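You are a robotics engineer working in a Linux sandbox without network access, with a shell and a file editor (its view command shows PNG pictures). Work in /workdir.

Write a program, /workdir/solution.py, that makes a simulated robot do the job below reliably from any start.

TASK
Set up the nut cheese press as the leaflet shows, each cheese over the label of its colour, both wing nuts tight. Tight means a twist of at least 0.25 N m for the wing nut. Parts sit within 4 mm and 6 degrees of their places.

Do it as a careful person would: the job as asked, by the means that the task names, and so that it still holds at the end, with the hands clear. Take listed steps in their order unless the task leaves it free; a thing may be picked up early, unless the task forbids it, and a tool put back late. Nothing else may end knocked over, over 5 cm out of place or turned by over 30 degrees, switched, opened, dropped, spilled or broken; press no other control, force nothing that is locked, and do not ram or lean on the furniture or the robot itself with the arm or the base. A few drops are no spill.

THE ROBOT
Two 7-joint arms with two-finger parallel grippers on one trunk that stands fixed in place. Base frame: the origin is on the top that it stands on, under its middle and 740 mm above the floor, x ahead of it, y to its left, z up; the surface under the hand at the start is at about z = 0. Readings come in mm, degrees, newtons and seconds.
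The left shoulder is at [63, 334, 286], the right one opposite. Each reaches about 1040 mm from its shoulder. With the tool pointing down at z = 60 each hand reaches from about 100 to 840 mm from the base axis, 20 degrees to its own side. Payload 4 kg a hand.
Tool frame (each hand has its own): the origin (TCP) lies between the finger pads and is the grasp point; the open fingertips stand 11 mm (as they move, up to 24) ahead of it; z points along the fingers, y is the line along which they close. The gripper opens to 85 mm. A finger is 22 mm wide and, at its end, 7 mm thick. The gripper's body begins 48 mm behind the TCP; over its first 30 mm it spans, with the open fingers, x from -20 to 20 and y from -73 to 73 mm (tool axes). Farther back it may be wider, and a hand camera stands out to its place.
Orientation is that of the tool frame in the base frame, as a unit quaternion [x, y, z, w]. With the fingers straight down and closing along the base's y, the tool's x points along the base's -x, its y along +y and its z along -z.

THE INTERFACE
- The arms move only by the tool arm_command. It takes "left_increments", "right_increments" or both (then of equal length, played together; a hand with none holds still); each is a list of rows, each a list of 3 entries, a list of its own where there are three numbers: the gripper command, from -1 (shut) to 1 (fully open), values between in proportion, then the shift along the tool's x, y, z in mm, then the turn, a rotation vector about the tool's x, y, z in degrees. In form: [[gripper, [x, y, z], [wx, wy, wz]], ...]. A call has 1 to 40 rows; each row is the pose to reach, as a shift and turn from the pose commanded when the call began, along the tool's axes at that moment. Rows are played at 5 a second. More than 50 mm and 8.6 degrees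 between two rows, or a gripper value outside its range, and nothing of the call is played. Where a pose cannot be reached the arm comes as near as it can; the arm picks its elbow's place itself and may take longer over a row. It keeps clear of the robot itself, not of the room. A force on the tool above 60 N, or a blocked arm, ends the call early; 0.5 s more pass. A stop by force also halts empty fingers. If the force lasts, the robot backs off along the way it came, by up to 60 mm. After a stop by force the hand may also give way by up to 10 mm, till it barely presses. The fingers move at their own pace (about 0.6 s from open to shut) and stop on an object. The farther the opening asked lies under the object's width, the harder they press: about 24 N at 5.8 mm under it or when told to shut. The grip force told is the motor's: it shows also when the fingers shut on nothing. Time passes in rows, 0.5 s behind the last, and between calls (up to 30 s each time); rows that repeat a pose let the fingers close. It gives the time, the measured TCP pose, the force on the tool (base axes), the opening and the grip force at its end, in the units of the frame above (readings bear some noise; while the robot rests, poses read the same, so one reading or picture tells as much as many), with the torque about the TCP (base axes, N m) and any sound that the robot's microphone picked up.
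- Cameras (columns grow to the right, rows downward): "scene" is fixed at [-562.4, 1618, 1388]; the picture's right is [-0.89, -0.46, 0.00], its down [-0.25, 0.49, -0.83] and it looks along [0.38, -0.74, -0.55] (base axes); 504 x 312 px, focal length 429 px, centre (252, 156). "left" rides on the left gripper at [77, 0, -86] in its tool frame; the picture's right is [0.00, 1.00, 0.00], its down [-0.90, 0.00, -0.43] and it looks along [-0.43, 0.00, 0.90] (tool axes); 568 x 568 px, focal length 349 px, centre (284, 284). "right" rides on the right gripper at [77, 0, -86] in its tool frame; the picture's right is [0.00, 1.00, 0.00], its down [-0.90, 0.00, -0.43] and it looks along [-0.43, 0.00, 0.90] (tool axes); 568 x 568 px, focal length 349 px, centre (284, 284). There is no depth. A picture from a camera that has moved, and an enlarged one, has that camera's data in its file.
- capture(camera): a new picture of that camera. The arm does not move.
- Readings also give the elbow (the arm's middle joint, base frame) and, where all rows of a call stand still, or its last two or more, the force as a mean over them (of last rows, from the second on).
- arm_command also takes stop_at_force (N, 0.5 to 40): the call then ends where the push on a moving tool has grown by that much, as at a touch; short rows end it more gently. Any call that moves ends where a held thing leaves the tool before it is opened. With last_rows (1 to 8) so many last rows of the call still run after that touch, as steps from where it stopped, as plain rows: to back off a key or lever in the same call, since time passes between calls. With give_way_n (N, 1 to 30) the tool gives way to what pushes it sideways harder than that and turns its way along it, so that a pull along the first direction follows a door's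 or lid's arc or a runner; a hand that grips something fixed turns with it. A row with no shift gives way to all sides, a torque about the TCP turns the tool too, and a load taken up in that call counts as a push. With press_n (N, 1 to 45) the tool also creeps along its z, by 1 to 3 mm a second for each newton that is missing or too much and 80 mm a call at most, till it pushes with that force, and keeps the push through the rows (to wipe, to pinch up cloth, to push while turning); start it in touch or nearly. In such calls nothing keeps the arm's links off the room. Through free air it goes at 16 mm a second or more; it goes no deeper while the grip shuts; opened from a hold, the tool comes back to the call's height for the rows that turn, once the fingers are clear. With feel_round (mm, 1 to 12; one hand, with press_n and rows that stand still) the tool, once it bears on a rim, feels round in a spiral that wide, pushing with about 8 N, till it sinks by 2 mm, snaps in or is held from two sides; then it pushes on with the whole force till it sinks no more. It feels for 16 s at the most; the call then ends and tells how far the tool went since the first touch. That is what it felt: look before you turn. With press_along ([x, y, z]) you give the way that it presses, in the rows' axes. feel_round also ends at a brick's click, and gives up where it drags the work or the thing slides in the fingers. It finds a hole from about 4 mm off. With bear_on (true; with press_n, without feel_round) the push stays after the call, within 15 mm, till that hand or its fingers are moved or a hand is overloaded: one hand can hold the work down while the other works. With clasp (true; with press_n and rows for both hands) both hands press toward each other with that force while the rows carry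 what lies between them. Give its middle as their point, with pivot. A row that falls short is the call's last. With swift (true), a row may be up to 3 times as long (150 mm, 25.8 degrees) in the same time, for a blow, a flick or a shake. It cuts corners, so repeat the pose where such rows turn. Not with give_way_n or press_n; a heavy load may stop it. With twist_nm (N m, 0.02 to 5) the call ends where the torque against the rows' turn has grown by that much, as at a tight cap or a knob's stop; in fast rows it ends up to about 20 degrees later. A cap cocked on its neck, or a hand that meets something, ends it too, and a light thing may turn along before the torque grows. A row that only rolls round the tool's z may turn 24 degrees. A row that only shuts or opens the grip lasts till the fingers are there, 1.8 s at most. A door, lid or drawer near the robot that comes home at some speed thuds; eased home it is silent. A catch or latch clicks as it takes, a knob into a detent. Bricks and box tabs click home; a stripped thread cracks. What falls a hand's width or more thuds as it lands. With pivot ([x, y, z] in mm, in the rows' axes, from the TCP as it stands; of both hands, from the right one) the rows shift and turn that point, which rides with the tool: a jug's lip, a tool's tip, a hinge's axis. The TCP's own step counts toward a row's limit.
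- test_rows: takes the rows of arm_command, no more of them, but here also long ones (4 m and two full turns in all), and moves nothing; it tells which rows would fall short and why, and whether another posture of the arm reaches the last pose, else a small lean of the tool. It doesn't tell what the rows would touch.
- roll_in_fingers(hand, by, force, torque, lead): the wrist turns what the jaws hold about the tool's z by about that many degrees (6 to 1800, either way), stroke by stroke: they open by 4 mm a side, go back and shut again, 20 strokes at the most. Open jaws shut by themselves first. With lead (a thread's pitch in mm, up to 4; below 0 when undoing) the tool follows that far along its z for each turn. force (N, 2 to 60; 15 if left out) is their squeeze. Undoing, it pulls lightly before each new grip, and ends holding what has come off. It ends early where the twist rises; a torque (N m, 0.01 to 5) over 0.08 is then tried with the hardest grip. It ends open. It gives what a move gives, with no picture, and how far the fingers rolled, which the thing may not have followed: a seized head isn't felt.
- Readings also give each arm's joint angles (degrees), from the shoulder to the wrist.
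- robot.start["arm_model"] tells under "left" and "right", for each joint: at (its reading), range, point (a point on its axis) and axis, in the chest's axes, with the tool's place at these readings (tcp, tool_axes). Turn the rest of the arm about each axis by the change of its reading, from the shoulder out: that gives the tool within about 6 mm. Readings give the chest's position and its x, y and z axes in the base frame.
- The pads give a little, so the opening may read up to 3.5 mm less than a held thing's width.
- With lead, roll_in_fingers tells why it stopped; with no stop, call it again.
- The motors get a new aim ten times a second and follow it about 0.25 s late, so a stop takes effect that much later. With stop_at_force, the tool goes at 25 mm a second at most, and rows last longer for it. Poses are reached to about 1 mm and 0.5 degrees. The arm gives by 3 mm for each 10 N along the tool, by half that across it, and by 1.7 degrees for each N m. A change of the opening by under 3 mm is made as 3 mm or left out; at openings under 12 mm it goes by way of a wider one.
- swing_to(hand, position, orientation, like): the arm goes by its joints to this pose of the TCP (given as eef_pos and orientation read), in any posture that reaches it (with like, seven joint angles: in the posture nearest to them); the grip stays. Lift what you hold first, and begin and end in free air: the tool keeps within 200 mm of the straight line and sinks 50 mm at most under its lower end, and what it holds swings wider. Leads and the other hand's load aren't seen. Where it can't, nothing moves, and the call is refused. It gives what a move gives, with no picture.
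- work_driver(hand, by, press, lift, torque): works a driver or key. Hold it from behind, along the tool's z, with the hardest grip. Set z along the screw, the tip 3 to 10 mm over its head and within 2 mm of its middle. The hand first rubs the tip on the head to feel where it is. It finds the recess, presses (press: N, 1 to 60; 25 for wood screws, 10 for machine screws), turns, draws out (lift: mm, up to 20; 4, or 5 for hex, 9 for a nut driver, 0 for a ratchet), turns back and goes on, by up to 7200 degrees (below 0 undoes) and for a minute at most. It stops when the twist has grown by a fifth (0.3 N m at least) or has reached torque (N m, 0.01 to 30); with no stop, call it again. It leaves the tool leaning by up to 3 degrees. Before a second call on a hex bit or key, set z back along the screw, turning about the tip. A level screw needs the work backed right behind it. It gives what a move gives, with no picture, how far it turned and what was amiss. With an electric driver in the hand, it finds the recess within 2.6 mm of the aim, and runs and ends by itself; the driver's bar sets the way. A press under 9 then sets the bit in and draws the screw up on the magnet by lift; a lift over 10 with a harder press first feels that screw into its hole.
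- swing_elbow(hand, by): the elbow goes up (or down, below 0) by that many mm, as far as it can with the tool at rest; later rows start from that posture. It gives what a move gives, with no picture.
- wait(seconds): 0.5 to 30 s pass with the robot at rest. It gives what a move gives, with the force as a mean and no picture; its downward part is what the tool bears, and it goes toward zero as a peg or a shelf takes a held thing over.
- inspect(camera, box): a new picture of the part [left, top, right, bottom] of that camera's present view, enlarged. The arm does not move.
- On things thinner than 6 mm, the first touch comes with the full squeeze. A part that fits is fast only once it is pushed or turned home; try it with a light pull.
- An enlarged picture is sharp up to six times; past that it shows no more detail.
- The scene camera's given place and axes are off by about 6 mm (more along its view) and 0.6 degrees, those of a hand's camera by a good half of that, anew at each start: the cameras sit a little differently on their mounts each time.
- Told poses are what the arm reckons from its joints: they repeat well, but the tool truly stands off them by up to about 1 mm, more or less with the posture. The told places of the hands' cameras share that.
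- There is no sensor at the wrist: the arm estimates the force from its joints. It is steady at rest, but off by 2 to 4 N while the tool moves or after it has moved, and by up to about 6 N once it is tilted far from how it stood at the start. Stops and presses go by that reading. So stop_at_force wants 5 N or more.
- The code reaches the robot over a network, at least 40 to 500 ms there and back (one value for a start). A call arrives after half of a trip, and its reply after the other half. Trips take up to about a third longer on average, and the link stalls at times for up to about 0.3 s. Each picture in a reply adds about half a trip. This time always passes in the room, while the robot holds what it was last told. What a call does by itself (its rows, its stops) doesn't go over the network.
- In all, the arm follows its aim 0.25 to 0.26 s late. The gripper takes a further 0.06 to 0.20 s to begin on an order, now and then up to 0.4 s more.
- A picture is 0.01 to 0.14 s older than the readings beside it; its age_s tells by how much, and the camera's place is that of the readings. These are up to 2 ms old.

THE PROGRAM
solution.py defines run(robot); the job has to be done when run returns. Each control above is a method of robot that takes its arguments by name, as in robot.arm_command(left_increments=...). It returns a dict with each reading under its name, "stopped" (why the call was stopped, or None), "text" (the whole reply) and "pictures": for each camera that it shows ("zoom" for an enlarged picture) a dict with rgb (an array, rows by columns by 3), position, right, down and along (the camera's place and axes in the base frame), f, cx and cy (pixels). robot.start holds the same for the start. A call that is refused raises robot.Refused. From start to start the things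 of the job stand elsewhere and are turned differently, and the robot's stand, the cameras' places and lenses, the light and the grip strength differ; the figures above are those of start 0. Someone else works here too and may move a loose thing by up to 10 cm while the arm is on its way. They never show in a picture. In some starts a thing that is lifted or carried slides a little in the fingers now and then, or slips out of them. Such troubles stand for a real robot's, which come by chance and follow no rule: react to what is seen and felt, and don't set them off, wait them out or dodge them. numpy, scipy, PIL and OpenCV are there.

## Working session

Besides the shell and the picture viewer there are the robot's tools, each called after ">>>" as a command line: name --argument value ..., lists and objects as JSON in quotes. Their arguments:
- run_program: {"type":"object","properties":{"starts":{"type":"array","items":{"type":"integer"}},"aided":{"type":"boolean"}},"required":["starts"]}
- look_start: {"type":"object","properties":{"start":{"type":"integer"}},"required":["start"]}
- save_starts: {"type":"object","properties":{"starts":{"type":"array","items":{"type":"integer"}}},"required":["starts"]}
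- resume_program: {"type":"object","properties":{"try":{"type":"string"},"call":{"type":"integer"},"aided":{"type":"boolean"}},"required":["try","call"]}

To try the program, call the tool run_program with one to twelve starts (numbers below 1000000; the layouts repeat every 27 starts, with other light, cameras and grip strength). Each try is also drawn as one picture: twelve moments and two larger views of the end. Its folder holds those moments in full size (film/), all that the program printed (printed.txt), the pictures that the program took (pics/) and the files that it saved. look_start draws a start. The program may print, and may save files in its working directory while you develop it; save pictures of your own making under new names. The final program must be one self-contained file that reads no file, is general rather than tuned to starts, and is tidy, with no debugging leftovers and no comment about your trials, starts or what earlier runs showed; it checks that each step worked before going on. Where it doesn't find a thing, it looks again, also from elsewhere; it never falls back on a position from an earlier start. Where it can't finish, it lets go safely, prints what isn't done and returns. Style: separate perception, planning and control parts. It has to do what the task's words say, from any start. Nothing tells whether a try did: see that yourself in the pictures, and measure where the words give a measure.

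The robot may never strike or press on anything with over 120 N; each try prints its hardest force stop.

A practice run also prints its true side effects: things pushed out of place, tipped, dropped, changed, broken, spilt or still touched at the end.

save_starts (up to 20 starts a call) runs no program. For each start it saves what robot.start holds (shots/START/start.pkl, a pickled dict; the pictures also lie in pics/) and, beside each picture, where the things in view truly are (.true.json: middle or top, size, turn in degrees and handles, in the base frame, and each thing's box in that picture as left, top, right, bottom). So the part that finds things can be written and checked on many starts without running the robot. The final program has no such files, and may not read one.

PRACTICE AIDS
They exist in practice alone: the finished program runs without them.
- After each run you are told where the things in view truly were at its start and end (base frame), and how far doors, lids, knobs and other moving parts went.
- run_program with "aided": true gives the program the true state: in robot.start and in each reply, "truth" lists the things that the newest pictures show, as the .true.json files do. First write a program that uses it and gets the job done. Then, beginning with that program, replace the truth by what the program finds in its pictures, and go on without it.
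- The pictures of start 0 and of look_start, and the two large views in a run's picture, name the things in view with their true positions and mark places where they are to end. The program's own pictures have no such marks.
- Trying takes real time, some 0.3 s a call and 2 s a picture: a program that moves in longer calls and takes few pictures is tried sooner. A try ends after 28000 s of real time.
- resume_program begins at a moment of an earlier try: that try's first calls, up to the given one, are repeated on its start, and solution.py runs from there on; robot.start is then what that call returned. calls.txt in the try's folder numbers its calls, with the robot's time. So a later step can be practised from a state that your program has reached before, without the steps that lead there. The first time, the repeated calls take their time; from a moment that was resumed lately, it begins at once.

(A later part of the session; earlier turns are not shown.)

View /tmp/m.png

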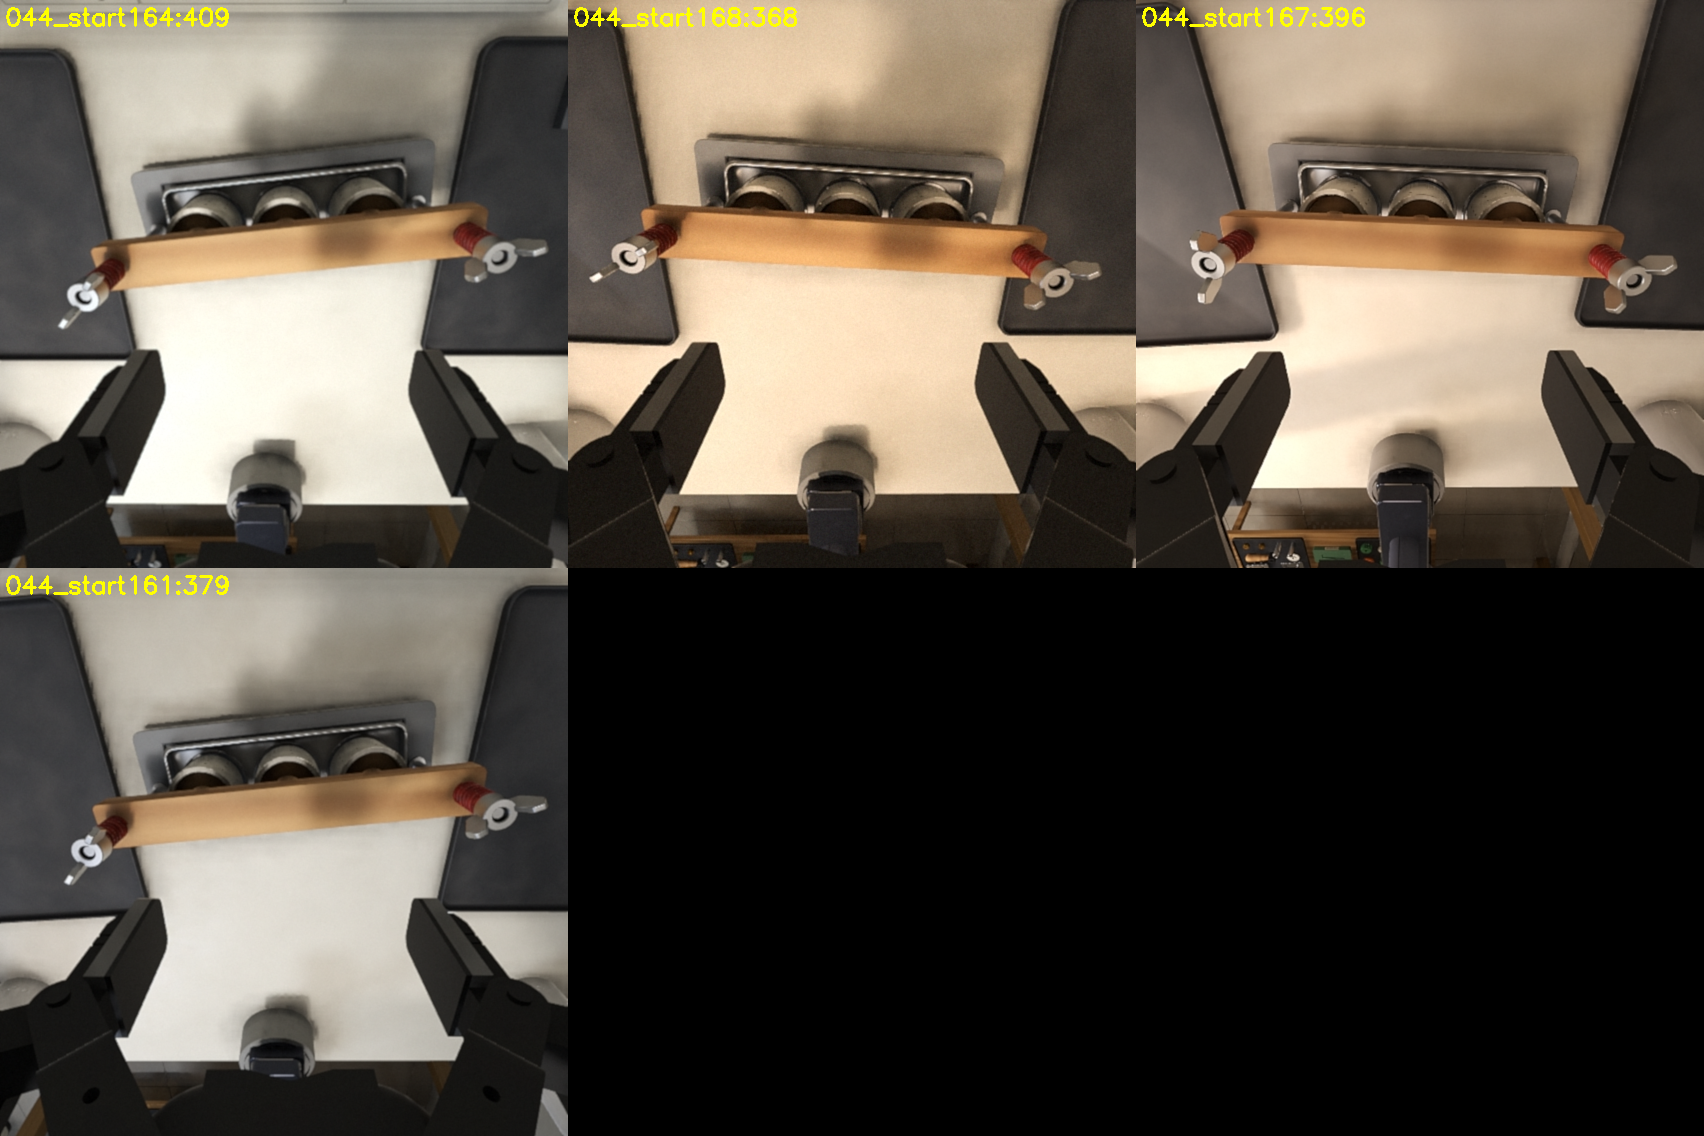

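```bash
cd /workdir; grep -v "peak\| find \|[0-9] fallen " runs/044_start164/log.txt | sed -n 405,520p | cut -c1-230
```

```text
#293 elbow -10.17
#294    r t=615.1 n=1 [370.3  89.5 174.2 323.5  -0.2   0.1] e [-1.12 -0.86  0.38] [-0.2  0.1  0. ] w 17.20 26.40 F [-3.  -0.7 -0.7] Tz -0.04 sw -10 q7 83 
#294 nut [370.34  89.47 144.86] -36.54 [ 0.1  0.1 -0.9]
#295    r t=620.7 n=25 [370.3  89.4 173.5 143.5  -0.1   0.1] e [-1.12 -0.96  0.3 ] [-0.1  0.1  0. ] w 17.20 26.60 F [-3.  -1.9 -0.3] Tz -0.01 sw 19 q7 -73 twist_nm
#296    r t=622.4 n=4 [371.5  90.5 228.9 143.3   0.    0.1] e [0.08 0.14 0.7 ] [ 0.   0.1 -0.2] w 52.40 0.00 F [-0.2  1.9 -1.1] Tz -0.09 sw 19 q7 -75 
#296 grasp wing nut 0.48 [ 396.22 -139.94  178.9   119.61    0.      0.  ]
#297 elbow 12.79
#298    r t=626.1 n=8 [ 395.9 -140.7  239.8  119.7    0.1    0.2] e [-0.32 -0.76  0.9 ] [0.1 0.2 0.1] w 34.40 0.00 F [ 0.1  0.9 -2.5] Tz -0.03 sw 9 q7 -79 
#299 follow wing nut 0.60 [ 395.75 -140.07  151.78] [-0.46 -0.13  0.  ]  120.01
#300    r t=627.5 n=1 [ 395.4 -139.6  204.2  119.7   -0.1    0.3] e [-0.67 -0.28  0.19] [-0.1  0.3 -0.1] w 34.40 0.00 F [-0.8  1.3 -1.6] Tz 0.13 sw 10 q7 -77 
#301    r t=629.2 n=6 [ 395.7 -139.6  179.4  119.7    0.     0.3] e [-0.73  0.19  0.69] [ 0.   0.3 -0.1] w 34.40 0.10 F [-0.2  0.4 -0.9] Tz -0.05 sw 11 q7 -76 stop_at_force
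#302    r t=630.4 n=1 [ 394.8 -140.2  179.2  119.8   -0.1    0.5] e [-1.63 -0.41  0.49] [-0.1  0.5 -0. ] w 17.20 27.00 F [-2.5  0.1  1.2] Tz -0.14 sw 11 q7 -76 
#303    r t=634.4 n=14 [ 396.6 -139.9  179.6  299.9   -0.3    0. ] e [ 0.17 -0.11  0.89] [-0.3  0.   0. ] w 52.40 0.00 F [-0.7  1.8  0.7] Tz 0.00 sw -35 q7 55 
#304 elbow -6.41
#305    r t=638.3 n=1 [ 394.8 -140.2  179.   299.7   -0.5    0.1] e [-1.63 -0.41  0.29] [-0.5  0.1 -0.1] w 17.20 25.90 F [-2.9  0.2  0.1] Tz -0.16 sw -7 q7 84 
#305 nut [ 395.75 -140.07  151.78] 120.01 [0. 0. 0.]
#306    r t=642.1 n=13 [ 396.3 -142.4  178.4  119.5   -0.1   -0.1] e [-0.13 -2.61  0.32] [-0.1 -0.1 -0.4] w 17.20 26.70 F [-2.9 -7.7 -1.1] Tz -0.07 sw 40 q7 -48 twist_nm
#307    r t=646.3 n=14 [ 396.8 -141.   178.2  299.7    0.1   -0.2] e [-0.23 -0.33  0.12] [ 0.1 -0.2 -0.1] w 52.40 0.10 F [-1.4  1.  -1.5] Tz -0.06 sw -27 q7 62 
#308 elbow -7.77
#309    r t=649.6 n=1 [ 395.3 -141.2  178.4  300.    -0.1    0.1] e [-1.73 -0.53  0.32] [-0.1  0.1  0.1] w 17.20 26.90 F [-2.5 -1.6 -0.5] Tz 0.02 sw -8 q7 83 
#309 nut [ 396.19 -142.28  151.18] -60.24 [ 1.5 -2.2 -0.6]
#310    r t=653.0 n=13 [ 395.6 -141.4  177.7  119.3    0.1   -0.1] e [-1.43 -0.73  0.24] [ 0.1 -0.1 -0.6] w 17.20 26.70 F [-1.9 -0.8 -0.9] Tz -0.06 sw 38 q7 -50 twist_nm
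#311    r t=656.8 n=14 [ 396.9 -141.1  177.9  300.3    0.2    0. ] e [-0.25 -0.35  0.44] [0.2 0.  0.4] w 52.40 0.10 F [ 0.5  0.  -1.8] Tz -0.09 sw -29 q7 61 
#312 elbow -13.76
#313    r t=659.7 n=1 [ 395.4 -141.5  178.   299.9   -0.1    0.3] e [-1.75 -0.75  0.54] [-0.1  0.3  0. ] w 17.20 26.10 F [-3.  -0.7 -0.1] Tz -0.03 sw -14 q7 76 
#313 nut [ 394.99 -140.16  150.48] 119.09 [ 0.3 -0.2 -0.7]
#314    r t=663.1 n=13 [ 395.4 -141.4  177.2  119.7    0.1    0.1] e [-1.75 -0.65  0.37] [ 0.1  0.1 -0.1] w 17.20 26.90 F [-2.2  1.1 -1. ] Tz -0.03 sw 35 q7 -51 twist_nm
#315    r t=667.3 n=14 [ 397.1 -141.2  177.1  300.1   -0.1    0.2] e [-0.05 -0.49  0.27] [-0.1  0.2  0.2] w 52.40 0.00 F [-1.   1.4 -1.1] Tz 0.02 sw -29 q7 61 
#316 elbow -11.13
#317    r t=670.4 n=1 [ 395.7 -141.6  177.   299.8   -0.2    0.3] e [-1.45 -0.89  0.17] [-0.2  0.3 -0. ] w 17.20 26.90 F [-3.5 -0.5 -1.2] Tz 0.03 sw -11 q7 79 
#317 nut [ 395.92 -142.58  149.68] -61.06 [ 0.   0.1 -0.8]
#318    r t=673.7 n=13 [ 395.4 -140.8  176.4  119.9    0.2    0. ] e [-1.75 -0.09  0.19] [0.2 0.  0. ] w 17.20 26.40 F [-4.1 -1.2 -0.6] Tz -0.15 sw 36 q7 -50 twist_nm
#319    r t=677.5 n=14 [ 397.1 -140.7  176.5  299.9   -0.    -0. ] e [ 0.07 -0.31  0.29] [-0. -0.  0.] w 52.40 0.00 F [-1.4 -0.5 -0.5] Tz -0.04 sw -28 q7 62 
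#320 elbow -9.38
#321    r t=680.9 n=1 [ 395.5 -141.5  176.2  299.7   -0.     0.2] e [-1.53 -1.11 -0.01] [-0.   0.2 -0.1] w 17.20 26.90 F [-2.8 -1.2 -0.3] Tz 0.03 sw -9 q7 81 
#321 nut [ 394.97 -139.9   149.08] 118.99 [-0.3  0.8 -0.6]
#322    r t=684.2 n=13 [ 395.7 -141.2  175.7  119.6    0.1   -0.1] e [-1.33 -0.81  0.12] [ 0.1 -0.1 -0.3] w 17.20 26.90 F [-1.9 -2.6 -0.6] Tz -0.08 sw 37 q7 -50 twist_nm
#323    r t=688.1 n=14 [ 396.6 -140.1  176.   299.9    0.3   -0.2] e [-0.51  0.17  0.42] [ 0.3 -0.2  0. ] w 52.40 0.00 F [ 0.5  0.9 -0.2] Tz -0.06 sw -29 q7 60 
#324 elbow -13.53
#325    r t=691.0 n=1 [ 395.2 -141.   175.9  299.6    0.1    0.2] e [-1.91 -0.73  0.32] [ 0.1  0.2 -0.3] w 17.20 26.60 F [-2.7 -1.6  0.5] Tz -0.13 sw -14 q7 76 
#325 nut [ 396.45 -142.62  148.58] -61.16 [ 0.2  0.3 -0.5]
#326    r t=697.0 n=25 [ 395.8 -141.4  174.9  119.8   -0.1    0.2] e [-1.31 -1.13 -0.06] [-0.1  0.2 -0. ] w 17.20 26.70 F [-4.7 -3.3 -0.2] Tz -0.10 sw 3 q7 -84 twist_nm
#327    r t=701.4 n=14 [ 397.  -140.7  174.8  300.    -0.2    0.1] e [-0.35 -0.27 -0.16] [-0.2  0.1  0.1] w 52.40 0.10 F [-0.3  0.9 -2.4] Tz 0.05 sw -40 q7 51 
#328 elbow -12.15
#329    r t=704.8 n=1 [ 395.5 -141.7  175.5  299.7   -0.4    0.2] e [-1.85 -1.27  0.54] [-0.4  0.2 -0.1] w 17.20 26.50 F [-3.8  0.3  0.7] Tz 0.05 sw -12 q7 78 
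#329 nut [ 394.69 -139.6   147.59] 119.09 [ 0.6 -0.4 -1. ]
#330    r t=710.4 n=25 [ 395.4 -140.9  174.7  120.1    0.1    0.4] e [-1.95 -0.47  0.37] [0.1 0.4 0.2] w 17.20 26.70 F [-3.5 -0.1  2.6] Tz -0.15 sw 4 q7 -83 twist_nm
#331    r t=714.7 n=14 [ 397.1 -140.6  175.1  300.     0.1   -0.3] e [-0.21 -0.49  0.77] [ 0.1 -0.3  0.1] w 52.40 0.00 F [-0.9  2.  -0.9] Tz -0.04 sw -38 q7 52 
#332 elbow -14.08
#333    r t=718.4 n=1 [ 395.5 -141.4  175.1  299.8   -0.3    0.2] e [-1.81 -1.29  0.77] [-0.3  0.2 -0. ] w 17.20 26.80 F [-2.8 -1.   0.6] Tz -0.11 sw -14 q7 76 
#333 nut [ 396.33 -142.92  146.79] -60.55 [-0.1  0.8 -0.8]
#334    r t=723.9 n=25 [ 395.6 -141.1  174.2  119.7   -0.1    0.2] e [-1.71 -0.99  0.49] [-0.1  0.2 -0.1] w 17.20 26.60 F [-2.4 -2.2  0.1] Tz -0.12 sw 3 q7 -85 twist_nm
#335    r t=727.9 n=14 [ 397.2 -140.1  174.1  300.    -0.3    0. ] e [-0.15 -0.11  0.39] [-0.3  0.   0.1] w 52.40 0.00 F [-1.1 -0.7 -0.9] Tz -0.04 sw -40 q7 51 
#336 elbow -10.19
#337    r t=731.4 n=1 [ 395.6 -141.1  173.8  299.7   -0.5    0.1] e [-1.75 -1.11  0.09] [-0.5  0.1 -0.1] w 17.20 26.80 F [-3.1 -1.4  0.1] Tz -0.04 sw -10 q7 80 
#337 nut [ 394.74 -139.7   145.89] 119.35 [ 0.1  0.3 -0.9]
#338    r t=737.0 n=25 [ 396.1 -141.6  173.   120.    -0.2    0.1] e [-1.25 -1.61 -0.08] [-0.2  0.1  0.1] w 17.20 26.80 F [-3.6 -2.3 -0.3] Tz -0.03 sw 6 q7 -81 twist_nm
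#339    r t=741.0 n=14 [ 397.5 -140.1  173.5  300.2    0.1   -0.3] e [-0.05  0.09  0.42] [ 0.1 -0.3  0.3] w 52.40 0.20 F [-0.8  1.3  0. ] Tz 0.00 sw -36 q7 54 
#340 elbow -11.60
#341    r t=744.3 n=1 [ 395.3 -141.3  173.6  299.7   -0.2    0.1] e [-2.25 -1.11  0.52] [-0.2  0.1 -0.1] w 17.20 26.70 F [-5.2 -1.2  1.2] Tz 0.00 sw -12 q7 78 
#341 nut [ 396.87 -143.3   145.1 ] -60.39 [ 0.5 -0.5 -0.8]
#342    r t=750.0 n=25 [ 395.7 -141.5  172.8  119.7   -0.3    0.2] e [-1.85 -1.31  0.34] [-0.3  0.2 -0.1] w 17.20 26.90 F [-2.1 -1.1  0.2] Tz -0.08 sw 5 q7 -83 twist_nm
#343    r t=751.7 n=4 [ 397.2 -140.5  228.2  119.9   -0.    -0.3] e [-0.35 -0.31  0.74] [-0.  -0.3  0. ] w 52.40 0.00 F [ 0.1 -0.7 -1.6] Tz -0.11 sw 4 q7 -84 
#343 grasp wing nut 0.47 [369.75  89.23 171.28 143.46   0.     0.  ]
#344    r t=753.9 n=7 [369.8  89.5 232.  143.4  -0.2   0.1] e [0.05 0.27 0.72] [-0.2  0.1 -0.1] w 34.40 0.00 F [0.5 1.3 0.4] Tz -0.13 sw 3 q7 -87 
#345 follow wing nut 0.59 [369.7   91.17 144.16] [-0.05  1.94  0.  ]  144.03
#346    r t=755.3 n=1 [369.7  91.5 196.8 143.9  -0.1   0. ] e [0.06 0.6  0.23] [-0.1  0.  -0.2] w 34.40 0.20 F [-2.6 -0.5 -1. ] Tz -0.06 sw 3 q7 -86 
#347    r t=757.1 n=6 [370.   90.4 171.2 143.9  -0.1  -0.1] e [ 0.36 -0.16  0.15] [-0.1 -0.1 -0.2] w 34.40 0.00 F [-0.4  1.  -0.5] Tz -0.09 sw 3 q7 -86 stop_at_force
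#348    r t=758.3 n=1 [369.7  90.  171.6 143.9  -0.2   0.1] e [ 0.06 -0.56  0.55] [-0.2  0.1 -0.2] w 17.20 26.50 F [-2.4 -1.1  0.5] Tz -0.03 sw 3 q7 -86 
#349    r t=762.5 n=14 [370.2  90.  171.7 324.4  -0.   -0.1] e [ 0.56 -0.56  0.65] [-0.  -0.1  0.3] w 52.40 0.00 F [-0.9  0.8 -0.7] Tz 0.00 sw -34 q7 65 
#350 elbow -10.25
#351    r t=765.7 n=1 [368.8  90.3 171.5 324.   -0.1  -0.1] e [-0.84 -0.26  0.45] [-0.1 -0.1 -0.1] w 17.20 26.60 F [-2.  -0.6 -2.3] Tz -0.11 sw -10 q7 83 
#351 nut [369.7   91.17 144.16] 144.03 [0. 0. 0.]
#352    r t=771.3 n=25 [371.6  88.4 170.5 143.9  -0.1  -0.3] e [ 1.96 -2.16  0.07] [-0.1 -0.3 -0.2] w 17.20 27.10 F [ 1.4 -2.8 -1.9] Tz -0.08 sw 20 q7 -72 twist_nm
#353    r t=775.5 n=14 [371.3  89.7 171.3 324.3  -0.2  -0.2] e [ 0.54 -0.1   0.87] [-0.2 -0.2  0.2] w 52.40 0.10 F [-1.7  0.8 -1. ] Tz 0.04 sw -38 q7 63 
#354 elbow -5.56
#355    r t=779.2 n=1 [369.9  89.2 171.1 324.   -0.3  -0. ] e [-0.86 -0.6   0.67] [-0.3 -0.  -0.1] w 17.20 26.80 F [-0.9 -0.1  0.1] Tz -0.11 sw -6 q7 87 
#355 nut [371.63  88.42 143.16] -36.08 [ 2.8 -1.9 -1. ]
#356    r t=787.8 n=25 [370.5  89.3 170.6 160.3  -0.2   0.2] e [-0.26 -0.5   0.8 ] [-0.2  0.2 16.2] w 17.60 26.90 F [ 0.1  0.9 -1.5] Tz -0.24 sw 20 q7 -55 twist_nm stopped in row 24 (right hand): the torque grew by the amount aske
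#357    r t=789.2 n=2 [370.5  89.3 170.6 160.4  -0.2   0.2] e [0. 0. 0.] [0.  0.  0.1] w 52.80 0.10 F [ 0.5  1.2 -1.5] Tz -0.06 sw 20 q7 -55 
#358 elbow 15.48
#359    r t=791.5 n=1 [370.6  89.3 170.9 160.4  -0.1   0.1] e [0.1 0.  0.3] [ 0.1 -0.   0.1] w 17.60 26.20 F [-0.4  0.9 -0.2] Tz -0.06 sw 15 q7 -59 
#360    r t=795.9 n=11 [370.6  89.3 170.8 146.1  -0.1   0.1] e [0.1 0.  0.2] [ 0.1 -0.   0.8] w 17.60 26.60 F [-0.8  0.7 -0.3] Tz 0.07 sw 18 q7 -71 twist_nm
#361    r t=799.9 n=14 [370.7  89.7 170.5 325.9  -0.   -0.1] e [ 0.2  0.4 -0.1] [ 0.2 -0.3  0.6] w 51.60 0.10 F [-0.6  0.  -1.7] Tz 0.01 sw -35 q7 66 
#362 elbow -10.41
#363    r t=803.1 n=1 [370.6  89.2 170.6 325.8  -0.1  -0.1] e [ 0.1 -0.1  0. ] [ 0.1 -0.2  0.5] w 17.60 26.90 F [-0.6 -1.2 -0.3] Tz -0.01 sw -10 q7 85 
#363 nut [368.96  90.25 142.56] 145.86 [ 0.  0. -0.]
#364    r t=805.6 n=25 [370.5  89.2 170.4 289.   -0.    0.2] e [ 0.   -0.1   0.42] [  0.5   0.3 143.7] w 18.00 26.90 F [-0.5  1.5 -0.7] Tz 0.18 sw -4 q7 53 twist_nm stopped in row 7 (right hand): the torque grew by the amount aske
#365    r t=807.0 n=2 [370.5  89.2 170.4 288.4  -0.    0.2] e [0. 0. 0.] [-0.  -0.  -0.6] w 52.00 0.10 F [ 0.2  1.1 -0.8] Tz -0.06 sw -4 q7 53 
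#366    r t=808.2 n=1 [370.4  89.3 170.4 289.   -0.    0.2] e [-0.1  0.1  0. ] [-0.  0.  0.] w 18.00 27.20 F [-0.6  0.8 -0.8] Tz 0.17 sw -4 q7 53 
#367    r t=809.5 n=11 [370.4  89.3 170.4 288.8  -0.1   0.1] e [-0.1  0.1  0. ] [-0.  -0.1 14.8] w 18.00 26.10 F [-1.1  1.2 -0.5] Tz 0.25 sw -4 q7 53 twist_nm stopped in row 4 (right hand): the torque grew by the amount asked; the
#368    r t=811.1 n=4 [370.   88.9 225.7 288.3   0.1   0.1] e [-0.4 -0.4  0.3] [ 0.2  0.  -0.5] w 52.00 0.00 F [ 0.5  1.5 -1.7] Tz -0.21 sw -4 q7 53 
#368 grasp wing nut 0.22 [ 394.42 -137.53  171.41  299.6    -0.     -0.  ]
#369    r t=813.3 n=7 [ 392.4 -138.4  231.   299.     0.3   -0. ] e [-2.02 -0.87 -0.41] [ 0.3 -0.  -0.6] w 34.00 0.20 F [-1.5 -0.5 -1.3] Tz -0.17 sw -3 q7 88 
#370 follow wing nut 0.37 [ 393.92 -137.37  144.29] [-0.5   0.16  0.  ]  121.43
#370 MISHAP the wing nut is not where it was
#371    r t=816.3 n=8 [ 416.7 -380.8  229.   299.     0.3   -0. ] e [-3.3 -0.8 -1. ] [ 0.3 -0.  -0.6] w 34.00 0.00 F [0.  1.7 0. ] Tz -0.08 sw 1 q7 130 
#372    l t=819.5 n=13 [395.2 -44.7 173.9 120.1   0.2   0. ] e [-0.6  -0.67 -2.02] [0.2 0.  0.1] w 85.20 0.10 F [ 2.9 -0.3  0.6] Tz 0.12 sw 8 q7 6 
#374    l t=823.6 n=16 [357.1 -23.  174.3  -0.5   0.1  -0.3] e [-1.2  -0.62 -1.62] [ 0.1 -0.3 -0.5] w 85.20 0.10 F [1.2 0.6 1. ] Tz 0.00 sw 26 q7 107 
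#375 elbow 14.79
#377    l t=832.7 n=3 [356.8 -22.6 274.2  -0.3  -0.   -0.3] e [-1.5  -0.22 -1.72] [ 0.  -0.3 -0.3] w 85.20 0.10 F [2.3 0.  0. ] Tz -0.09 sw 15 q7 120 
#379    l t=836.7 n=16 [394.9 -44.6 274.1 119.7   0.2  -0.1] e [-0.9  -0.57 -1.82] [ 0.2 -0.1 -0.3] w 85.20 0.00 F [ 1.7 -1.4  1. ] Tz 0.13 sw 2 q7 12 
#381    l t=847.0 n=12 [452.5 358.4 218.5 119.6   0.2  -0.1] e [ 0.    0.05 -1.5 ] [ 0.2 -0.1 -0.4] w 85.20 0.10 F [ 0.8 -0.1  0.8] Tz -0.04 sw -3 q7 69 
#383    l t=851.1 n=16 [452.9 401.1 219.3 240.    0.2   0.1] e [ 0.4  -0.55 -0.7 ] [0.2 0.1 0. ] w 85.20 0.00 F [ 1.  -0.3  0.7] Tz 0.09 sw -15 q7 -34 
#385    l t=859.9 n=6 [462.3 191.6 219.6 239.9   0.1   0.1] e [-0.2  -0.05 -0.4 ] [ 0.1  0.1 -0.1] w 85.20 0.00 F [1.3 0.6 1.8] Tz 0.07 sw -14 q7 -64 
#387    l t=864.7 n=16 [461.9 147.4 219.2 119.9   0.1  -0.1] e [-0.6  -0.95 -0.8 ] [ 0.1 -0.1 -0.1] w 85.20 0.00 F [ 1.8 -0.1 -0.4] Tz -0.10 sw -1 q7 38 
#389    l t=872.7 n=8 [430.8 -62.5 248.5 119.9   0.3  -0. ] e [-1.7  -0.85 -1.5 ] [ 0.3 -0.  -0.1] w 85.20 0.00 F [ 1.8 -0.1  0.3] Tz 0.02 sw -1 q7 15 
#391    l t=876.8 n=16 [394.3 -40.8 247.7  -0.3   0.5   0.1] e [-0.7 -0.8 -2.3] [ 0.5  0.1 -0.3] w 85.20 0.10 F [-0.1  0.2  0.8] Tz 0.15 sw 15 q7 122 
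#393    l t=884.6 n=7 [234.3  39.7 228.4  -0.2   0.5  -0. ] e [-0.7 -0.3 -1.6] [ 0.5  0.  -0.2] w 85.20 0.10 F [-0.1 -1.8  0.6] Tz 0.01 sw 8 q7 114 
#395    l t=888.8 n=16 [271.9  17.6 228.5 119.7   0.    0.3] e [-0.6  -0.75 -1.5 ] [ 0.   0.3 -0.3] w 85.20 0.10 F [ 0.6  1.9 -1. ] Tz 0.16 sw 4 q7 2 
#396 sought slab 0.51 [383.58 -26.49  77.75] 0.00 
#396 grasp wing nut 0.00 [ 394.52 -141.65  171.41  299.52   -0.     -0.  ]
#397    l t=903.1 n=10 [419.9 379.3 229.5 120.1   0.1  -0.1] e [-0.1 -0.7 -0.5] [ 0.1 -0.1  0.1] w 85.20 0.00 F [ 1.1 -1.2 -1.7] Tz 0.08 sw -3 q7 72 
#398    r t=905.5 n=8 [ 392.8 -141.4  230.7  299.1    0.1    0.1] e [-1.72  0.25 -0.71] [ 0.1  0.1 -0.4] w 34.00 0.00 F [-1.  -1.4  0.1] Tz -0.05 sw -3 q7 88 
#399 follow wing nut 0.61 [ 396.19 -141.78  144.29] [ 1.67 -0.13  0.  ]  122.07
#400    r t=906.9 n=1 [ 396.3 -142.1  197.6  302.2    0.1    0.1] e [-1.62 -0.07 -0.52] [ 0.1  0.1 -0.3] w 34.00 0.00 F [-1.4  1.4 -0.9] Tz 0.00 sw -3 q7 91 
```

```bash
cd /workdir; cat dev/src/4_search.py
```

```text
def overhead(views, xs, ys, height, colour):
    """The views laid on a level plane and summed up, as four maps: the two parts of the edge normal
    at twice its angle, the likeness to the colour, and how many views show the spot."""
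    plane = grid(xs, ys, [height]).reshape(len(xs), len(ys), 3)
    maps = np.zeros((4, len(xs), len(ys)), np.float32)
    for view in views:
        pixels = view.project(plane)
        blur = max(0.6, 0.5 * (xs[1] - xs[0]) * view.focal / (view.eye[2] - height))
        rgb = sample(cv2.GaussianBlur(view.rgb, (0, 0), blur), pixels)
        gx, gy = (cv2.Sobel(rgb, -1, 1 - dy, dy, scale=1 / 8) for dy in (1, 0))
        xx, xy, yy = (np.einsum('ijk,ijk->ij', a, b) / 3 for a, b in ((gx, gx), (gx, gy), (gy, gy)))
        norm = xx + yy + (2 + 0.025 * rgb[..., 1]) ** 2
        shown = cv2.erode(sample(view.clear, pixels), np.ones((3, 3), np.uint8))
        maps += shown * np.array([(xx - yy) / norm, 2 * xy / norm, likeness(sample(view.tints, pixels), colour),
                                  np.ones_like(norm)])
    return maps


def thinned(points, count):
    return points[np.unique(np.linspace(0, len(points) - 1, count).astype(int))]


def search(shape, views, area, rests):
    """Yield likely poses of the shape in one of the `rests` over the area (a pair of corners), the best first."""
    cell = np.clip(shape.radius / 20, 1.25, 4)
    rim = int(np.linalg.norm(shape.skin, axis=1).max() / cell) + 2
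    xs, ys = (np.arange(low - rim * cell, high + rim * cell, cell) for low, high in np.transpose(area))
    maps = functools.lru_cache(None)(lambda level: overhead(views, xs, ys, level * 2 * cell, shape.colour))

    def maps_at(point):
        i, j = rim + np.round(point[:2] / cell).astype(int)
        return maps(round(point[2] / 2 / cell))[:, i:i + len(xs) - 2 * rim, j:j + len(ys) - 2 * rim]

    def score(pose, edges):
        flat = unit(edges[:, 3:] @ pose[:2, :3].T)
        weights = evenly(flat)
        match, cover = 0, 0.4 * float(weights.sum())
        for point, (x, y), weight in zip(apply(pose, edges[:, :3]), flat.tolist(), weights.tolist()):
            cos, sin, _, shown = maps_at(point)
            match, cover = match + weight * (y * y - x * x) * cos - weight * 2 * x * y * sin, cover + weight * shown
        alike, shown = sum(maps_at(point)[2:] for point in apply(pose, thinned(shape.paint, 10)))
        return match / cover * (0.15 + alike / (shown + 2))

    poses, best, which = [], 0, 0
    for rest in rests:
        above = rest[:3, 3] + 1000 * UP
        points, tangents = shape.edges(apply(inverse(rest), above))
        seen = unhidden(apply(rest, points), above, [Thing('', shape, rest)]) & (np.abs(tangents @ rest[2, :3]) < 0.9)
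        edges = thinned(np.hstack([points, tangents])[seen], 48)
        period = shape.symmetry if abs(rest[2, 2]) > 0.9 else 360
        for yaw in np.arange(0, period or 1, np.degrees(1.5 * cell / shape.radius)):
            poses.append(rigid(turn=yaw * UP) @ rest)
            scores = score(poses[-1], edges)
            best, which = np.maximum(best, scores), np.where(scores > best, len(poses) - 1, which)
    while best.max() > 0.08:
        i, j = np.unravel_index(np.argmax(best), best.shape)
        log('   peak', best[i, j], xs[rim + i], ys[rim + j])  #DEV
        yield shifted(poses[which[i, j]], (xs[rim + i], ys[rim + j], 0))
        cv2.circle(best, (int(j), int(i)), int(14 / cell), 0, -1)


def candidates(name, shape, views, area, rests, others, count):
    """The likeliest things of the shape that lie on the free counter, clear of the others."""
    guesses = (Thing(name, shape, pose) for pose in search(shape, views, area, rests))
    return itertools.islice((guess for guess in guesses
                             if on_counter(guess) and not any(overlap(guess, other) for other in others)), count)


def tipped(thing):
    return lean_of(thing.pose) > 35


def unhandy(thing):
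    """Whether the thing has to be stood up before it can be put in; a cheese must go into its mould straight."""
    return tipped(thing) or (thing.shape is CHEESE and lean_of(thing.pose) > 8)


def sunk_in(thing, mould):
    """Whether the thing is so far down in the mould that no finger gets at it."""
    x, y, z = apply(inverse(mould.pose), thing.middle)
    return np.hypot(x, y) < 8 and z < MOULD.height - 12


def slant_of(thing):
    """By how much the thing leans from the nearest way in which it can rest."""
    return min((lean_of(thing.pose) - lean_of(rest) for rest in thing.shape.rests), key=abs)


def freedom_of(thing):
    """How far a thing that was seen before may be off, as it rests on its support."""
    shows_turn = thing.shape.symmetry or 20 < lean_of(thing.pose) < 160
    turn = 25 if thing.shape is NUT else 250 / thing.shape.radius
    return leeway((2.5, 2.5, 0), (0, 0, turn if shows_turn else 0))


def settled(guess, views, others, freedom, guesses=None):
    """The guess fitted again and again, as long as its fit grows."""
    best = fitted(guess, views, others, freedom, guesses)
    for _ in range(2):
        if 0.25 < best.fit < 0.6:
            best = max(best, fitted(best, views, others, freedom), key=lambda thing: thing.fit)
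    return best


def overlap(thing, other):
    """Whether the two would take up the same room."""
    first, second = sorted((thing, other), key=lambda t: t.shape.radius)
    skin = first.shape.skin[::5]
    local = apply(inverse(second.pose) @ first.pose, np.vstack([skin, (skin + first.shape.middle) / 2]))
    inside = np.all((local > second.shape.low + 3) & (local < second.shape.high - 3), axis=1)
    if second.shape is SLAB:
        inside &= local[:, 2] < 16
    elif not second.shape.symmetry:
        inside &= np.hypot(*local[:, :2].T) < second.shape.radius - 3
    return inside.mean() > 0.1


def same(thing, other):
    """Whether the thing is only the other seen again: in the same place, or a cheese of the same colour."""
    alike = thing.shape is other.shape is CHEESE and np.linalg.norm(thing.tint - other.tint) < 0.18
    return alike or overlap(thing, other)


def calibrate(views, shapes, area):
    """The camera's true seat on the hand, from views of a tray with three things of each of the shapes."""
    on_tray = [rigid(TRAY_FLOOR * UP)]
    things = [thing for shape in shapes for thing in candidates('', shape, views, area, on_tray, [], 3)]
    refine(things, views, [], leeway((3, 3, 0)), (7, 5, 4, 3, 2, 1.5), leeway((1.5, 1.5, 4), 0.3))
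    things = [thing for thing in things if thing.fit > 0.3]
    refine(things, views, [], leeway((1, 1, 0)), (2, 1.5, 1, 1), leeway((0.7, 0.7, 2), 0.15))
    log('mount', views[0].mount[:3, 3], turn_of(views[0].mount), [round(t.fit, 2) for t in things])  #DEV
    return views[0].mount


def read_labels(slab, views, others):
    """The tints of the three labels on the slab's side, in the order of SLOTS; None if they don't show."""
    for side in (-1, 1):
        patches = [apply(slab.pose, grid(slot + np.array([-19, -17, 17, 19]), [52 * side], (9, 12, 15)))
                   for slot in SLOTS]
        tints = [tints_at(patch, views, [slab, *others]) for patch in patches]
        if min(map(len, tints)) >= 6:
            tints = np.array([np.median(tint, axis=0) for tint in tints])
            if np.ptp(tints, axis=0).max() > 0.25:
                return tints
    return None


def matched(cheeses, labels):
    """The cheeses in the order of the labels that are nearest to their tints."""
    _, order = linear_sum_assignment([[((label - cheese.tint) ** 2).sum() for cheese in cheeses] for label in labels])
    return [cheeses[k] for k in order]


class Terrain:
    """A map of the heights of the things on the counter and of what stands behind and beside them."""
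    CELL, CORNER, SIZE = 1.5, np.array([0.0, -780.0]), (540, 1000)

    def __init__(self, things):
        x, y = np.indices(self.SIZE) * self.CELL + self.CORNER[:, None, None]
        leaflet = np.clip((x - 528) * np.tan(np.radians(60)), 0, 280) * ((y > -262) & (y < 200))
        jars = 150 * (np.hypot(x - 665, np.maximum(y + 490, 0)) < 63)
        kitchen_roll, cloth, wall = 240 * (np.hypot(x - 660, y - 370) < 70), 40 * (y < -565), 300 * (x > 720)
        self.heights = np.max([leaflet, jars, kitchen_roll, cloth, wall], axis=0).astype(np.float32)
        for thing in things:
            points = apply(thing.pose, thing.shape.fine_skin)
            np.maximum.at(self.heights, self.cells(points), points[:, 2])
        self.widened = {}

    def cells(self, points):
        return tuple(np.clip((points[:, :2] - self.CORNER) / self.CELL + 0.5, 0, np.array(self.SIZE) - 1).astype(int).T)

    def rise(self, points, margin):
        """How far the points would have to rise to clear all that stands within `margin` of them."""
        if margin not in self.widened:
            self.widened[margin] = cv2.dilate(self.heights, disc(2 * round(margin / self.CELL) + 1))
        return (self.widened[margin][self.cells(points)] - points[:, 2]).max()


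ROOM = Terrain([])


def on_counter(thing):
    """Whether the thing is on the free counter; the leaflet behind it bears drawings of all the parts."""
    return ROOM.rise(np.array([thing.middle * (1, 1, 0)]), 0) < 12


class Scene:
    """What is known of the things on the counter.  `press` lists the slab and the parts that sit on it."""

    def __init__(self):
        self.fixtures, self.things, self.press = [], [], []

    def all(self, shape):
        return [thing for thing in self.things if thing.shape is shape]

    def besides(self, *things):
        return [other for other in self.things if other not in things]

    def neighbours(self, part):
        """The loose things that stand close enough to the part to hinder the fingers, the nearest first."""
        skin = cKDTree(apply(part.pose, part.shape.skin)[:, :2])
        gaps = {other: skin.query(apply(other.pose, other.shape.skin)[:, :2])[0].min()
                for other in self.besides(part, *self.press)}
        return sorted((other for other in gaps if gaps[other] < 45), key=gaps.get)

    def terrain(self, *without):
        return Terrain(self.fixtures + self.besides(*without))

    def floor_at(self, point):
        on_tray = any(thing.shape is TRAY and thing.contains([[*point[:2], 2]])[0] for thing in self.fixtures)
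        return TRAY_FLOOR if on_tray else 0.0

    def add_tray(self, views, area, with_rails):
        for tray in candidates('tray', TRAY, views, area, [np.eye(4)], [], 1):
            tray = settled(tray, views, [], freedom_of(tray))
            log('tray', tray.fit, tray.pose[:3, 3], bearing(tray.pose[:3, 0]))  #DEV
            self.fixtures.append(tray)
            if with_rails:
                facing_away = rigid(tray.pose[:3, 3], wrapped(bearing(tray.pose[:3, 0]), 180) * UP)
                self.fixtures.append(Thing('rails', RAILS, facing_away))

    def find(self, name, shape, count, views, area, others):
        """Up to `count` things of the shape that stand upright in the area, clear of the others."""
        heights = (4, 12, 20) if shape is BAR else (0,) if shape is SLAB else (TRAY_FLOOR,)
        found = []
        for guess in candidates(name, shape, views, area, [rigid(z * UP) for z in heights], others, count + 5):
            if sum(thing.credit > 0.58 for thing in found) == count:
                break
            if shape is BAR:
                trial = settled(guess, views, others, leeway((4, 4, 4), (18, 4, 2), guess.pose[:3, :3]))
            else:
                guess.pose[2, 3] = self.floor_at(guess.middle)
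                trial = settled(guess, views, others, freedom_of(guess))
            log('find', name, trial.fit, trial.pose[:3, 3], turn_of(trial.pose), trial.credit)  #DEV
            rivals = [thing for thing in found if overlap(trial, thing)]
            if trial.credit > max([GOOD_FIT] + [rival.credit for rival in rivals]):
                found = [thing for thing in found if thing not in rivals] + [trial]
        return sorted(found, key=lambda thing: -thing.credit)[:count]

    def at_rest(self, guess, views, others):
        """The guess fitted as it lies flat on what is under it or, if that fits better, askew.

        It has to fit far better askew if there is nothing for it to lean on.
        """
        terrain, shape = Terrain(self.fixtures + others), guess.shape

        def rise(pose, margin=0):
            return terrain.rise(apply(pose, shape.skin), margin)

        def laid_flat(thing):
            pose = nudged(thing.pose, 0, unit(righting(thing.pose)) * slant_of(thing), shape.middle)
            thing = Thing(thing.name, shape, shifted(pose, rise(pose) * UP))
            return fitted(thing, views, others, freedom_of(thing))

        slants = [(0, 0, -sink, *axis) for axis in ring(18, 0, 6) for sink in (0, 8)]
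        askew = settled(guess, views, others, leeway(3, 9), slants)
        flat = max(map(laid_flat, (guess, askew)), key=lambda thing: thing.credit)
        propped = askew.middle[2] + rise(askew.pose) < flat.middle[2] + rise(flat.pose, 4.5) + 1
        supported = -5 < rise(askew.pose) < 12 or askew.credit > 0.6
        log('fallen', guess.name, guess.middle, askew.credit, askew.middle, lean_of(askew.pose), supported, 'flat', flat.credit, flat.middle, propped)  #DEV
        return askew if supported and askew.credit > flat.credit + (0.04 if propped else 0.15) else flat

    def find_fallen(self, name, shape, views, area, others):
        """A list of the one thing of the shape, if any, that lies in the area: upright, askew or tipped over,
        on the counter or on other things."""
        doubles = [other for other in others if other.shape is shape or {other.shape, shape} == {CHEESE, PLUNGER}]
        tops = {round(apply(part.pose, part.shape.height * UP)[2]) for part in self.press[1:]}
        found = []
        for levels, rest in itertools.product(([2], [12, 23, 32, *tops]), shape.rests):
            guesses = list(candidates(name, shape, views, area, [shifted(rest, z * UP) for z in levels], doubles, 36))
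            guesses[2:] = sorted(guesses[2:], key=lambda guess: -fitted(guess, views, others, leeway(3, 9), []).credit)
            for guess in guesses[:4]:
                trial = self.at_rest(guess, views, others)
                if trial.credit > GOOD_FIT and not any(same(trial, double) for double in doubles):
                    found.append(trial)
            if any(thing.credit > 0.65 for thing in found):
                break
        return sorted(found, key=lambda thing: thing.credit)[-1:]

    def discover(self, name, shape, count, views, area, thorough):
        """Add things of the shape till there are `count`; tell whether there are."""
        if len(self.all(shape)) < count:
            self.things += self.find(name, shape, count - len(self.all(shape)), views, area, self.things)
        for _ in range(thorough * (count - len(self.all(shape)))):
            self.things += self.find_fallen(name, shape, views, area, self.things)
        return len(self.all(shape)) == count

    def move(self, thing, pose):
        """Set a thing's pose; the press moves as a whole, but does not turn with a nut."""
        motion = rigid((pose - thing.pose)[:3, 3]) if thing.shape is NUT else pose @ inverse(thing.pose)
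        for other in self.press * (thing in self.press):
            other.pose = motion @ other.pose
        thing.pose = pose

    def follow(self, thing, views, trust=0):
        """Correct the pose of a thing that is about where it was, unless it seems off by less than `trust`;
        tell whether it is there.  One that was leaning may have settled since."""
        others = self.besides(thing)
        if abs(slant_of(thing)) > 4:
            seen = fitted(thing, views, others, leeway((1.5, 1.5, 0.7), 3), [])
            if seen.fit <= GOOD_FIT:
                seen = self.at_rest(thing, views, others)
        else:
            seen = fitted(thing, views, others, freedom_of(thing))
        log('follow', thing.name, seen.fit, seen.pose[:3, 3], seen.pose[:3, 3] - thing.pose[:3, 3], truth_gap(seen), bearing(seen.pose[:3, 0]))  #DEV
        if seen.fit > GOOD_FIT and np.linalg.norm(seen.middle - thing.middle) >= trust:
            self.move(thing, seen.pose)
        return seen.fit > GOOD_FIT

    def follow_rod(self, view):
        """Correct the place of the nearer rod, with the other kept on its line; tell whether the view shows it."""
        slab = self.press[0]
        place = min(RODS, key=lambda x: np.linalg.norm(apply(slab.pose, (x, 0, 0)) - view.eye))
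        rod = Thing('rod', ROD, slab.pose @ rigid((place, 0, 0)))
        seen = fitted(rod, [view], self.besides(slab), leeway((1.5, 1.5, 0)))
        log('rod', seen.fit, (seen.pose - rod.pose)[:3, 3], seen.pose[:3, 3])  #DEV
        if seen.fit > 0.35:
            along, across, _ = apply(inverse(rod.pose), seen.pose[:3, 3])
            turn = np.degrees(across / (2 * place))
            self.move(slab, nudged(slab.pose, along * slab.pose[:3, 0], turn * UP, (-place, 0, 0)))
        return seen.fit > 0.35

    def in_plain_view(self, thing, pose, view, share):
        """Whether the view would show the thing at this pose from above, with that share of its edges."""
        ghost = Thing(thing.name, thing.shape, pose)
        shown = len(visible_edges(ghost, view, self.besides(thing))[0]) / len(thing.shape.edges(1000 * UP)[0])
        return shown > share and unit(view.eye - ghost.middle)[2] > 0.5

    def strays(self, view):
        """The loose things that the view should show plainly, but doesn't."""
        strays = []
        for thing in self.besides(*self.press):
            others, ghost = self.besides(thing), Thing(thing.name, thing.shape, thing.pose)
            large = thing.shape.radius > 20 * view.pixel_size(thing.middle)
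            if large and self.in_plain_view(thing, thing.pose, view, 0.4):
                refine([ghost], [view], others, freedom_of(thing), (4, 2.5, 1.5, 1))
                if ghost.fit < 0.3 and fitted(thing, [view], others, freedom_of(thing)).fit < 0.3:
                    strays.append(thing)
                    log('stray', thing.name, ghost.fit, truth_gap(thing))  #DEV
        return strays

    def seek(self, thing, views, area):
        """Find a thing anew in the area; tell whether it is there."""
        if thing in self.press:
            found = self.find(thing.name, thing.shape, 1, views, area, self.besides(*self.press))
        else:
            found = self.find_fallen(thing.name, thing.shape, views, area, self.besides(thing))
        for seen in found:
            log('sought', thing.name, seen.fit, seen.middle, lean_of(seen.pose), truth_gap(seen))  #DEV
            turned_round = thing.shape.symmetry and seen.pose[:3, 0] @ thing.pose[:3, 0] < 0
            self.move(thing, seen.pose @ rigid(turn=180 * bool(turned_round) * UP))
        return bool(found)

    def sits(self, part, pose, views):
        """Whether the views show the part at this pose."""
        views = [view for view in views if self.in_plain_view(part, pose, view, 0.28)]
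        if not views:
            return False
        seen = fitted(Thing(part.name, part.shape, pose), views, self.besides(part), leeway(1.5, (1.5, 1.5, 1)))
        off = (seen.pose - pose)[:3, 3]
        log('check', part.name, seen.fit, off, lean_of(seen.pose), truth_gap(seen))  #DEV
        return seen.fit > 0.5 and np.hypot(*off[:2]) < 3.5 and abs(off[2]) < 2.8 and lean_of(seen.pose) < 5
```

```bash
cd /workdir; cat dev/src/6_control.py; grep -n "def fitted" -A32 dev/src/3_perception.py
```

```text
# ======================================================================================= control

class Mishap(Exception):
    """A step went wrong and may be tried again."""


class Arm:
    """One arm with its gripper and camera.

    `pose` is the tool's measured pose and `aim` the commanded one.  While a part is in the hand, `load` is
    that part, `grip` how it was taken and `hold` the tool's pose in its frame.
    """

    def __init__(self, robot, side):
        self.robot, self.side = robot, side
        self.mount, self.opening, self.aim = np.eye(4), 85.0, np.eye(4)
        self.load = self.grip = self.hold = None
        self.read({**robot.start, 'stopped': None})

    def order(self, control, **arguments):
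        try:
            return getattr(self.robot, control)(**arguments)
        except self.robot.Refused as refusal:
            raise Mishap(f'the robot refuses: {refusal}') from None

    def read(self, reply, pressed=False):
        """Take in the readings.  A touch or a press leaves the commanded pose at the height reached."""
        def reading(name):
            return np.array(reply[f'{self.side}_{name}'], float)

        self.pose = rigid(reading('eef_pos'), Rotation.from_quat(reading('orientation')).as_rotvec(degrees=True))
        self.width, self.squeeze = float(reading('grip_width')), float(reading('gripper_force'))
        self.joints, self.swivel = reading('joint angles'), swivel_of(reading('elbow'), self.pose, self.side)
        self.force = reading('force')  #DEV
        stopped = reply['stopped'] or ''
        if stopped or pressed:
            self.aim = shifted(self.aim, (self.pose - self.aim)[2, 3] * UP)
        lag = inverse(self.aim) @ self.pose
        if 'measured' in stopped or np.linalg.norm(lag[:3, 3]) > 4.5 or np.linalg.norm(turn_of(lag)) > 1.5:
            self.aim = self.pose.copy()
        if self.load:
            self.load.pose = self.pose @ inverse(self.hold)

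    @property
    def yaw(self):
        return stance_of(self.aim, self.side)[3]

    @property
    def holding(self):
        return self.load is not None and -3.5 < self.width - self.grip.width < 4.5 and self.squeeze > 1

    def play(self, poses, openings=None, **guards):
        """Move through the poses, a row each.  Returns why the move was stopped, or None."""
        openings = np.broadcast_to(self.opening if openings is None else openings, len(poses))
        for first in range(0, len(poses), 40):
            batch = list(zip(poses, openings))[first:first + 40]
            steps = [(inverse(self.aim) @ pose, opening) for pose, opening in batch]
            rows = [[float(opening / 42.5 - 1), step[:3, 3].tolist(), turn_of(step).tolist()]
                    for step, opening in steps]
            reply = self.order('arm_command', **{f'{self.side}_increments': rows}, **guards)
            self.aim, self.opening = batch[-1]
            log_move(self, reply, len(rows), guards)  #DEV
            self.read(reply, 'press_n' in guards)
            if reply['stopped']:
                return reply['stopped']
        return None

    def line(self, goal, step=45):
        """Poses on the straight way to a goal that is turned but little from the aim."""
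        stances = between([stance_of(self.aim, self.side), stance_of(goal, self.side)], step, 8)
        return [hand_pose(stance) for stance in stances]

    def roll(self, by, step, shift=(0, 0, 0), sink=0.0):
        """Poses that shift the tool and then roll it clockwise about its own axis, while it goes on by `sink`."""
        parts = np.linspace(0, 1, int(np.ceil(abs(by) / step)) + 1)
        return [shifted(self.aim, shift) @ rigid(part * sink * UP, part * by * UP) for part in parts]

    def lower(self, depth, sideways=(0, 0), step=4):
        """Go down gently till something is felt or the depth is reached."""
        above = shifted(self.aim, (*sideways, 0))
        drops = np.linspace(0, depth, max(1, int(np.ceil(depth / step))) + 1)[1:]
        return self.play([shifted(above, -drop * UP) for drop in drops], stop_at_force=7)

    def feel_in(self, force, reach=3):
        """Feel round for the opening that the load has just missed, and push it in."""
        self.play([self.aim] * 2, press_n=force, press_along=(-self.aim[2, :3]).tolist(), feel_round=reach)

    def tug(self):
        """Pull lightly on the load; tell whether it is fast."""
        rest = self.aim
        fast = self.play([shifted(rest, lift * UP) for lift in range(1, 10)], stop_at_force=8) and self.holding
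        if fast:
            self.play([rest])
        return bool(fast)

    def close_on(self, part, grip):
        """Shut the fingers on the part; tell whether they hold it."""
        self.play([self.aim], grip.squeeze)
        hold = inverse(part.pose) @ self.pose
        self.load, self.grip = part, grip
        self.hold = hold @ rigid((0, apply(inverse(hold), part.shape.middle)[1] + grip.aside, 0))
        return self.holding

    def let_go(self, lift=55):
        opening, self.load = self.grip.release, None
        self.play([self.aim] + self.line(shifted(self.aim, lift * UP), 20), opening)

    def raise_elbow(self):
        """Keep the elbow from wandering sideways, where the room has a shelf and a camera post."""
        for _ in range(4):
            if abs(self.swivel) < 18:
                break
            self.read(self.order('swing_elbow', hand=self.side, by=200))
            log('elbow', self.swivel)  #DEV

    def unwind(self):
        """Get back into the plain posture if the last joint is wound the other way round, the elbow is stuck low
        or the shoulder or the wrist has flipped over."""
        flipped = self.joints[1] < -5 or self.joints[5] < 0
        self.raise_elbow()
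        last = self.joints[6] * np.sign(SHOULDERS[self.side][1])
        if not flipped and abs(self.swivel) < 60 and abs(last + wrist_turn(self.aim, self.side) - 180) < 180:
            return
        place = np.array([330, 0.6 * SHOULDERS[self.side][1], 330])
        self.play(self.line(shifted(self.aim, (place - self.aim[:3, 3]) * UP)))
        if self.joints[5] > 0:
            self.play(self.roll(-last, 20))
            self.raise_elbow()
        if flipped or abs(self.swivel) > 60:
            self.play(self.line(shifted(self.aim, place - self.aim[:3, 3])))
            self.read(self.order('swing_to', hand=self.side, position=place.tolist(), orientation=[1, 0, 0, 0],
                                 like=[0, 20, 0, 90, 0, 70, 0]))
            self.aim = self.pose.copy()
        log('unwound', self.joints, self.swivel, stance_of(self.pose, self.side))  #DEV

    def look(self):
        picture = self.order('capture', camera=self.side)['pictures'][self.side]
        return View(picture, self.pose, self.width, self.mount)
231:def fitted(thing, views, others, freedom, guesses=None):
232-    """A copy of the thing, refined from its pose and, unless that fits well, from other guesses.
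233-
234-    A guess is a shift and a turn; left out, they are the steps to the bounds of the freedom.
235-    """
236-    if guesses is None:
237-        guesses = [sign * step for step in freedom.T if step.any() for sign in (1, -1)]
238-    window = max(3, 2 / min(view.pixel_size(thing.middle) for view in views))
239-    best = None
240-    for step in [np.zeros(6), *guesses]:
241-        trial = Thing(thing.name, thing.shape, nudged(thing.pose, *np.reshape(step, (2, 3)), thing.shape.middle))
242-        refine([trial], views, others, freedom, np.geomspace(window, 1.5, 4))
243-        refine([trial], views, others, freedom / 3, (1.2, 1))
244-        if best is None or trial.fit > best.fit + 0.02:
245-            best = trial
246-        if best.fit > 0.7 and thing.shape is not BAR:
247-            break
248-    return best
249-
250-
251-def as_held(part, view, others):
252-    """The part as the picture shows it between the fingers.
253-
254-    It may have slid down or swung; failing that it may have rolled or, if it is the pan, slid along its length.
255-    A spring misleads: a coil can pass for its rim, and the ends of its wire make it look nearer or farther.
256-    """
257-    def guess(along, roll, swing, slide):
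258-        turn = axes @ (roll, swing, 0)
259-        middle = apply(rigid(pad, turn), part.middle - pad + along * part.pose[:3, 0] - slide * UP)
260-        return (*middle - part.middle, *turn)
261-
262-    axes, pad = view.hand.pose[:3, :3], apply(view.hand.pose, 19 * UP)
263-    sideways, twist = {BAR: (0.5, 0.5), NUT: (0.15, 3)}.get(part.shape, (0.15, 0))
```

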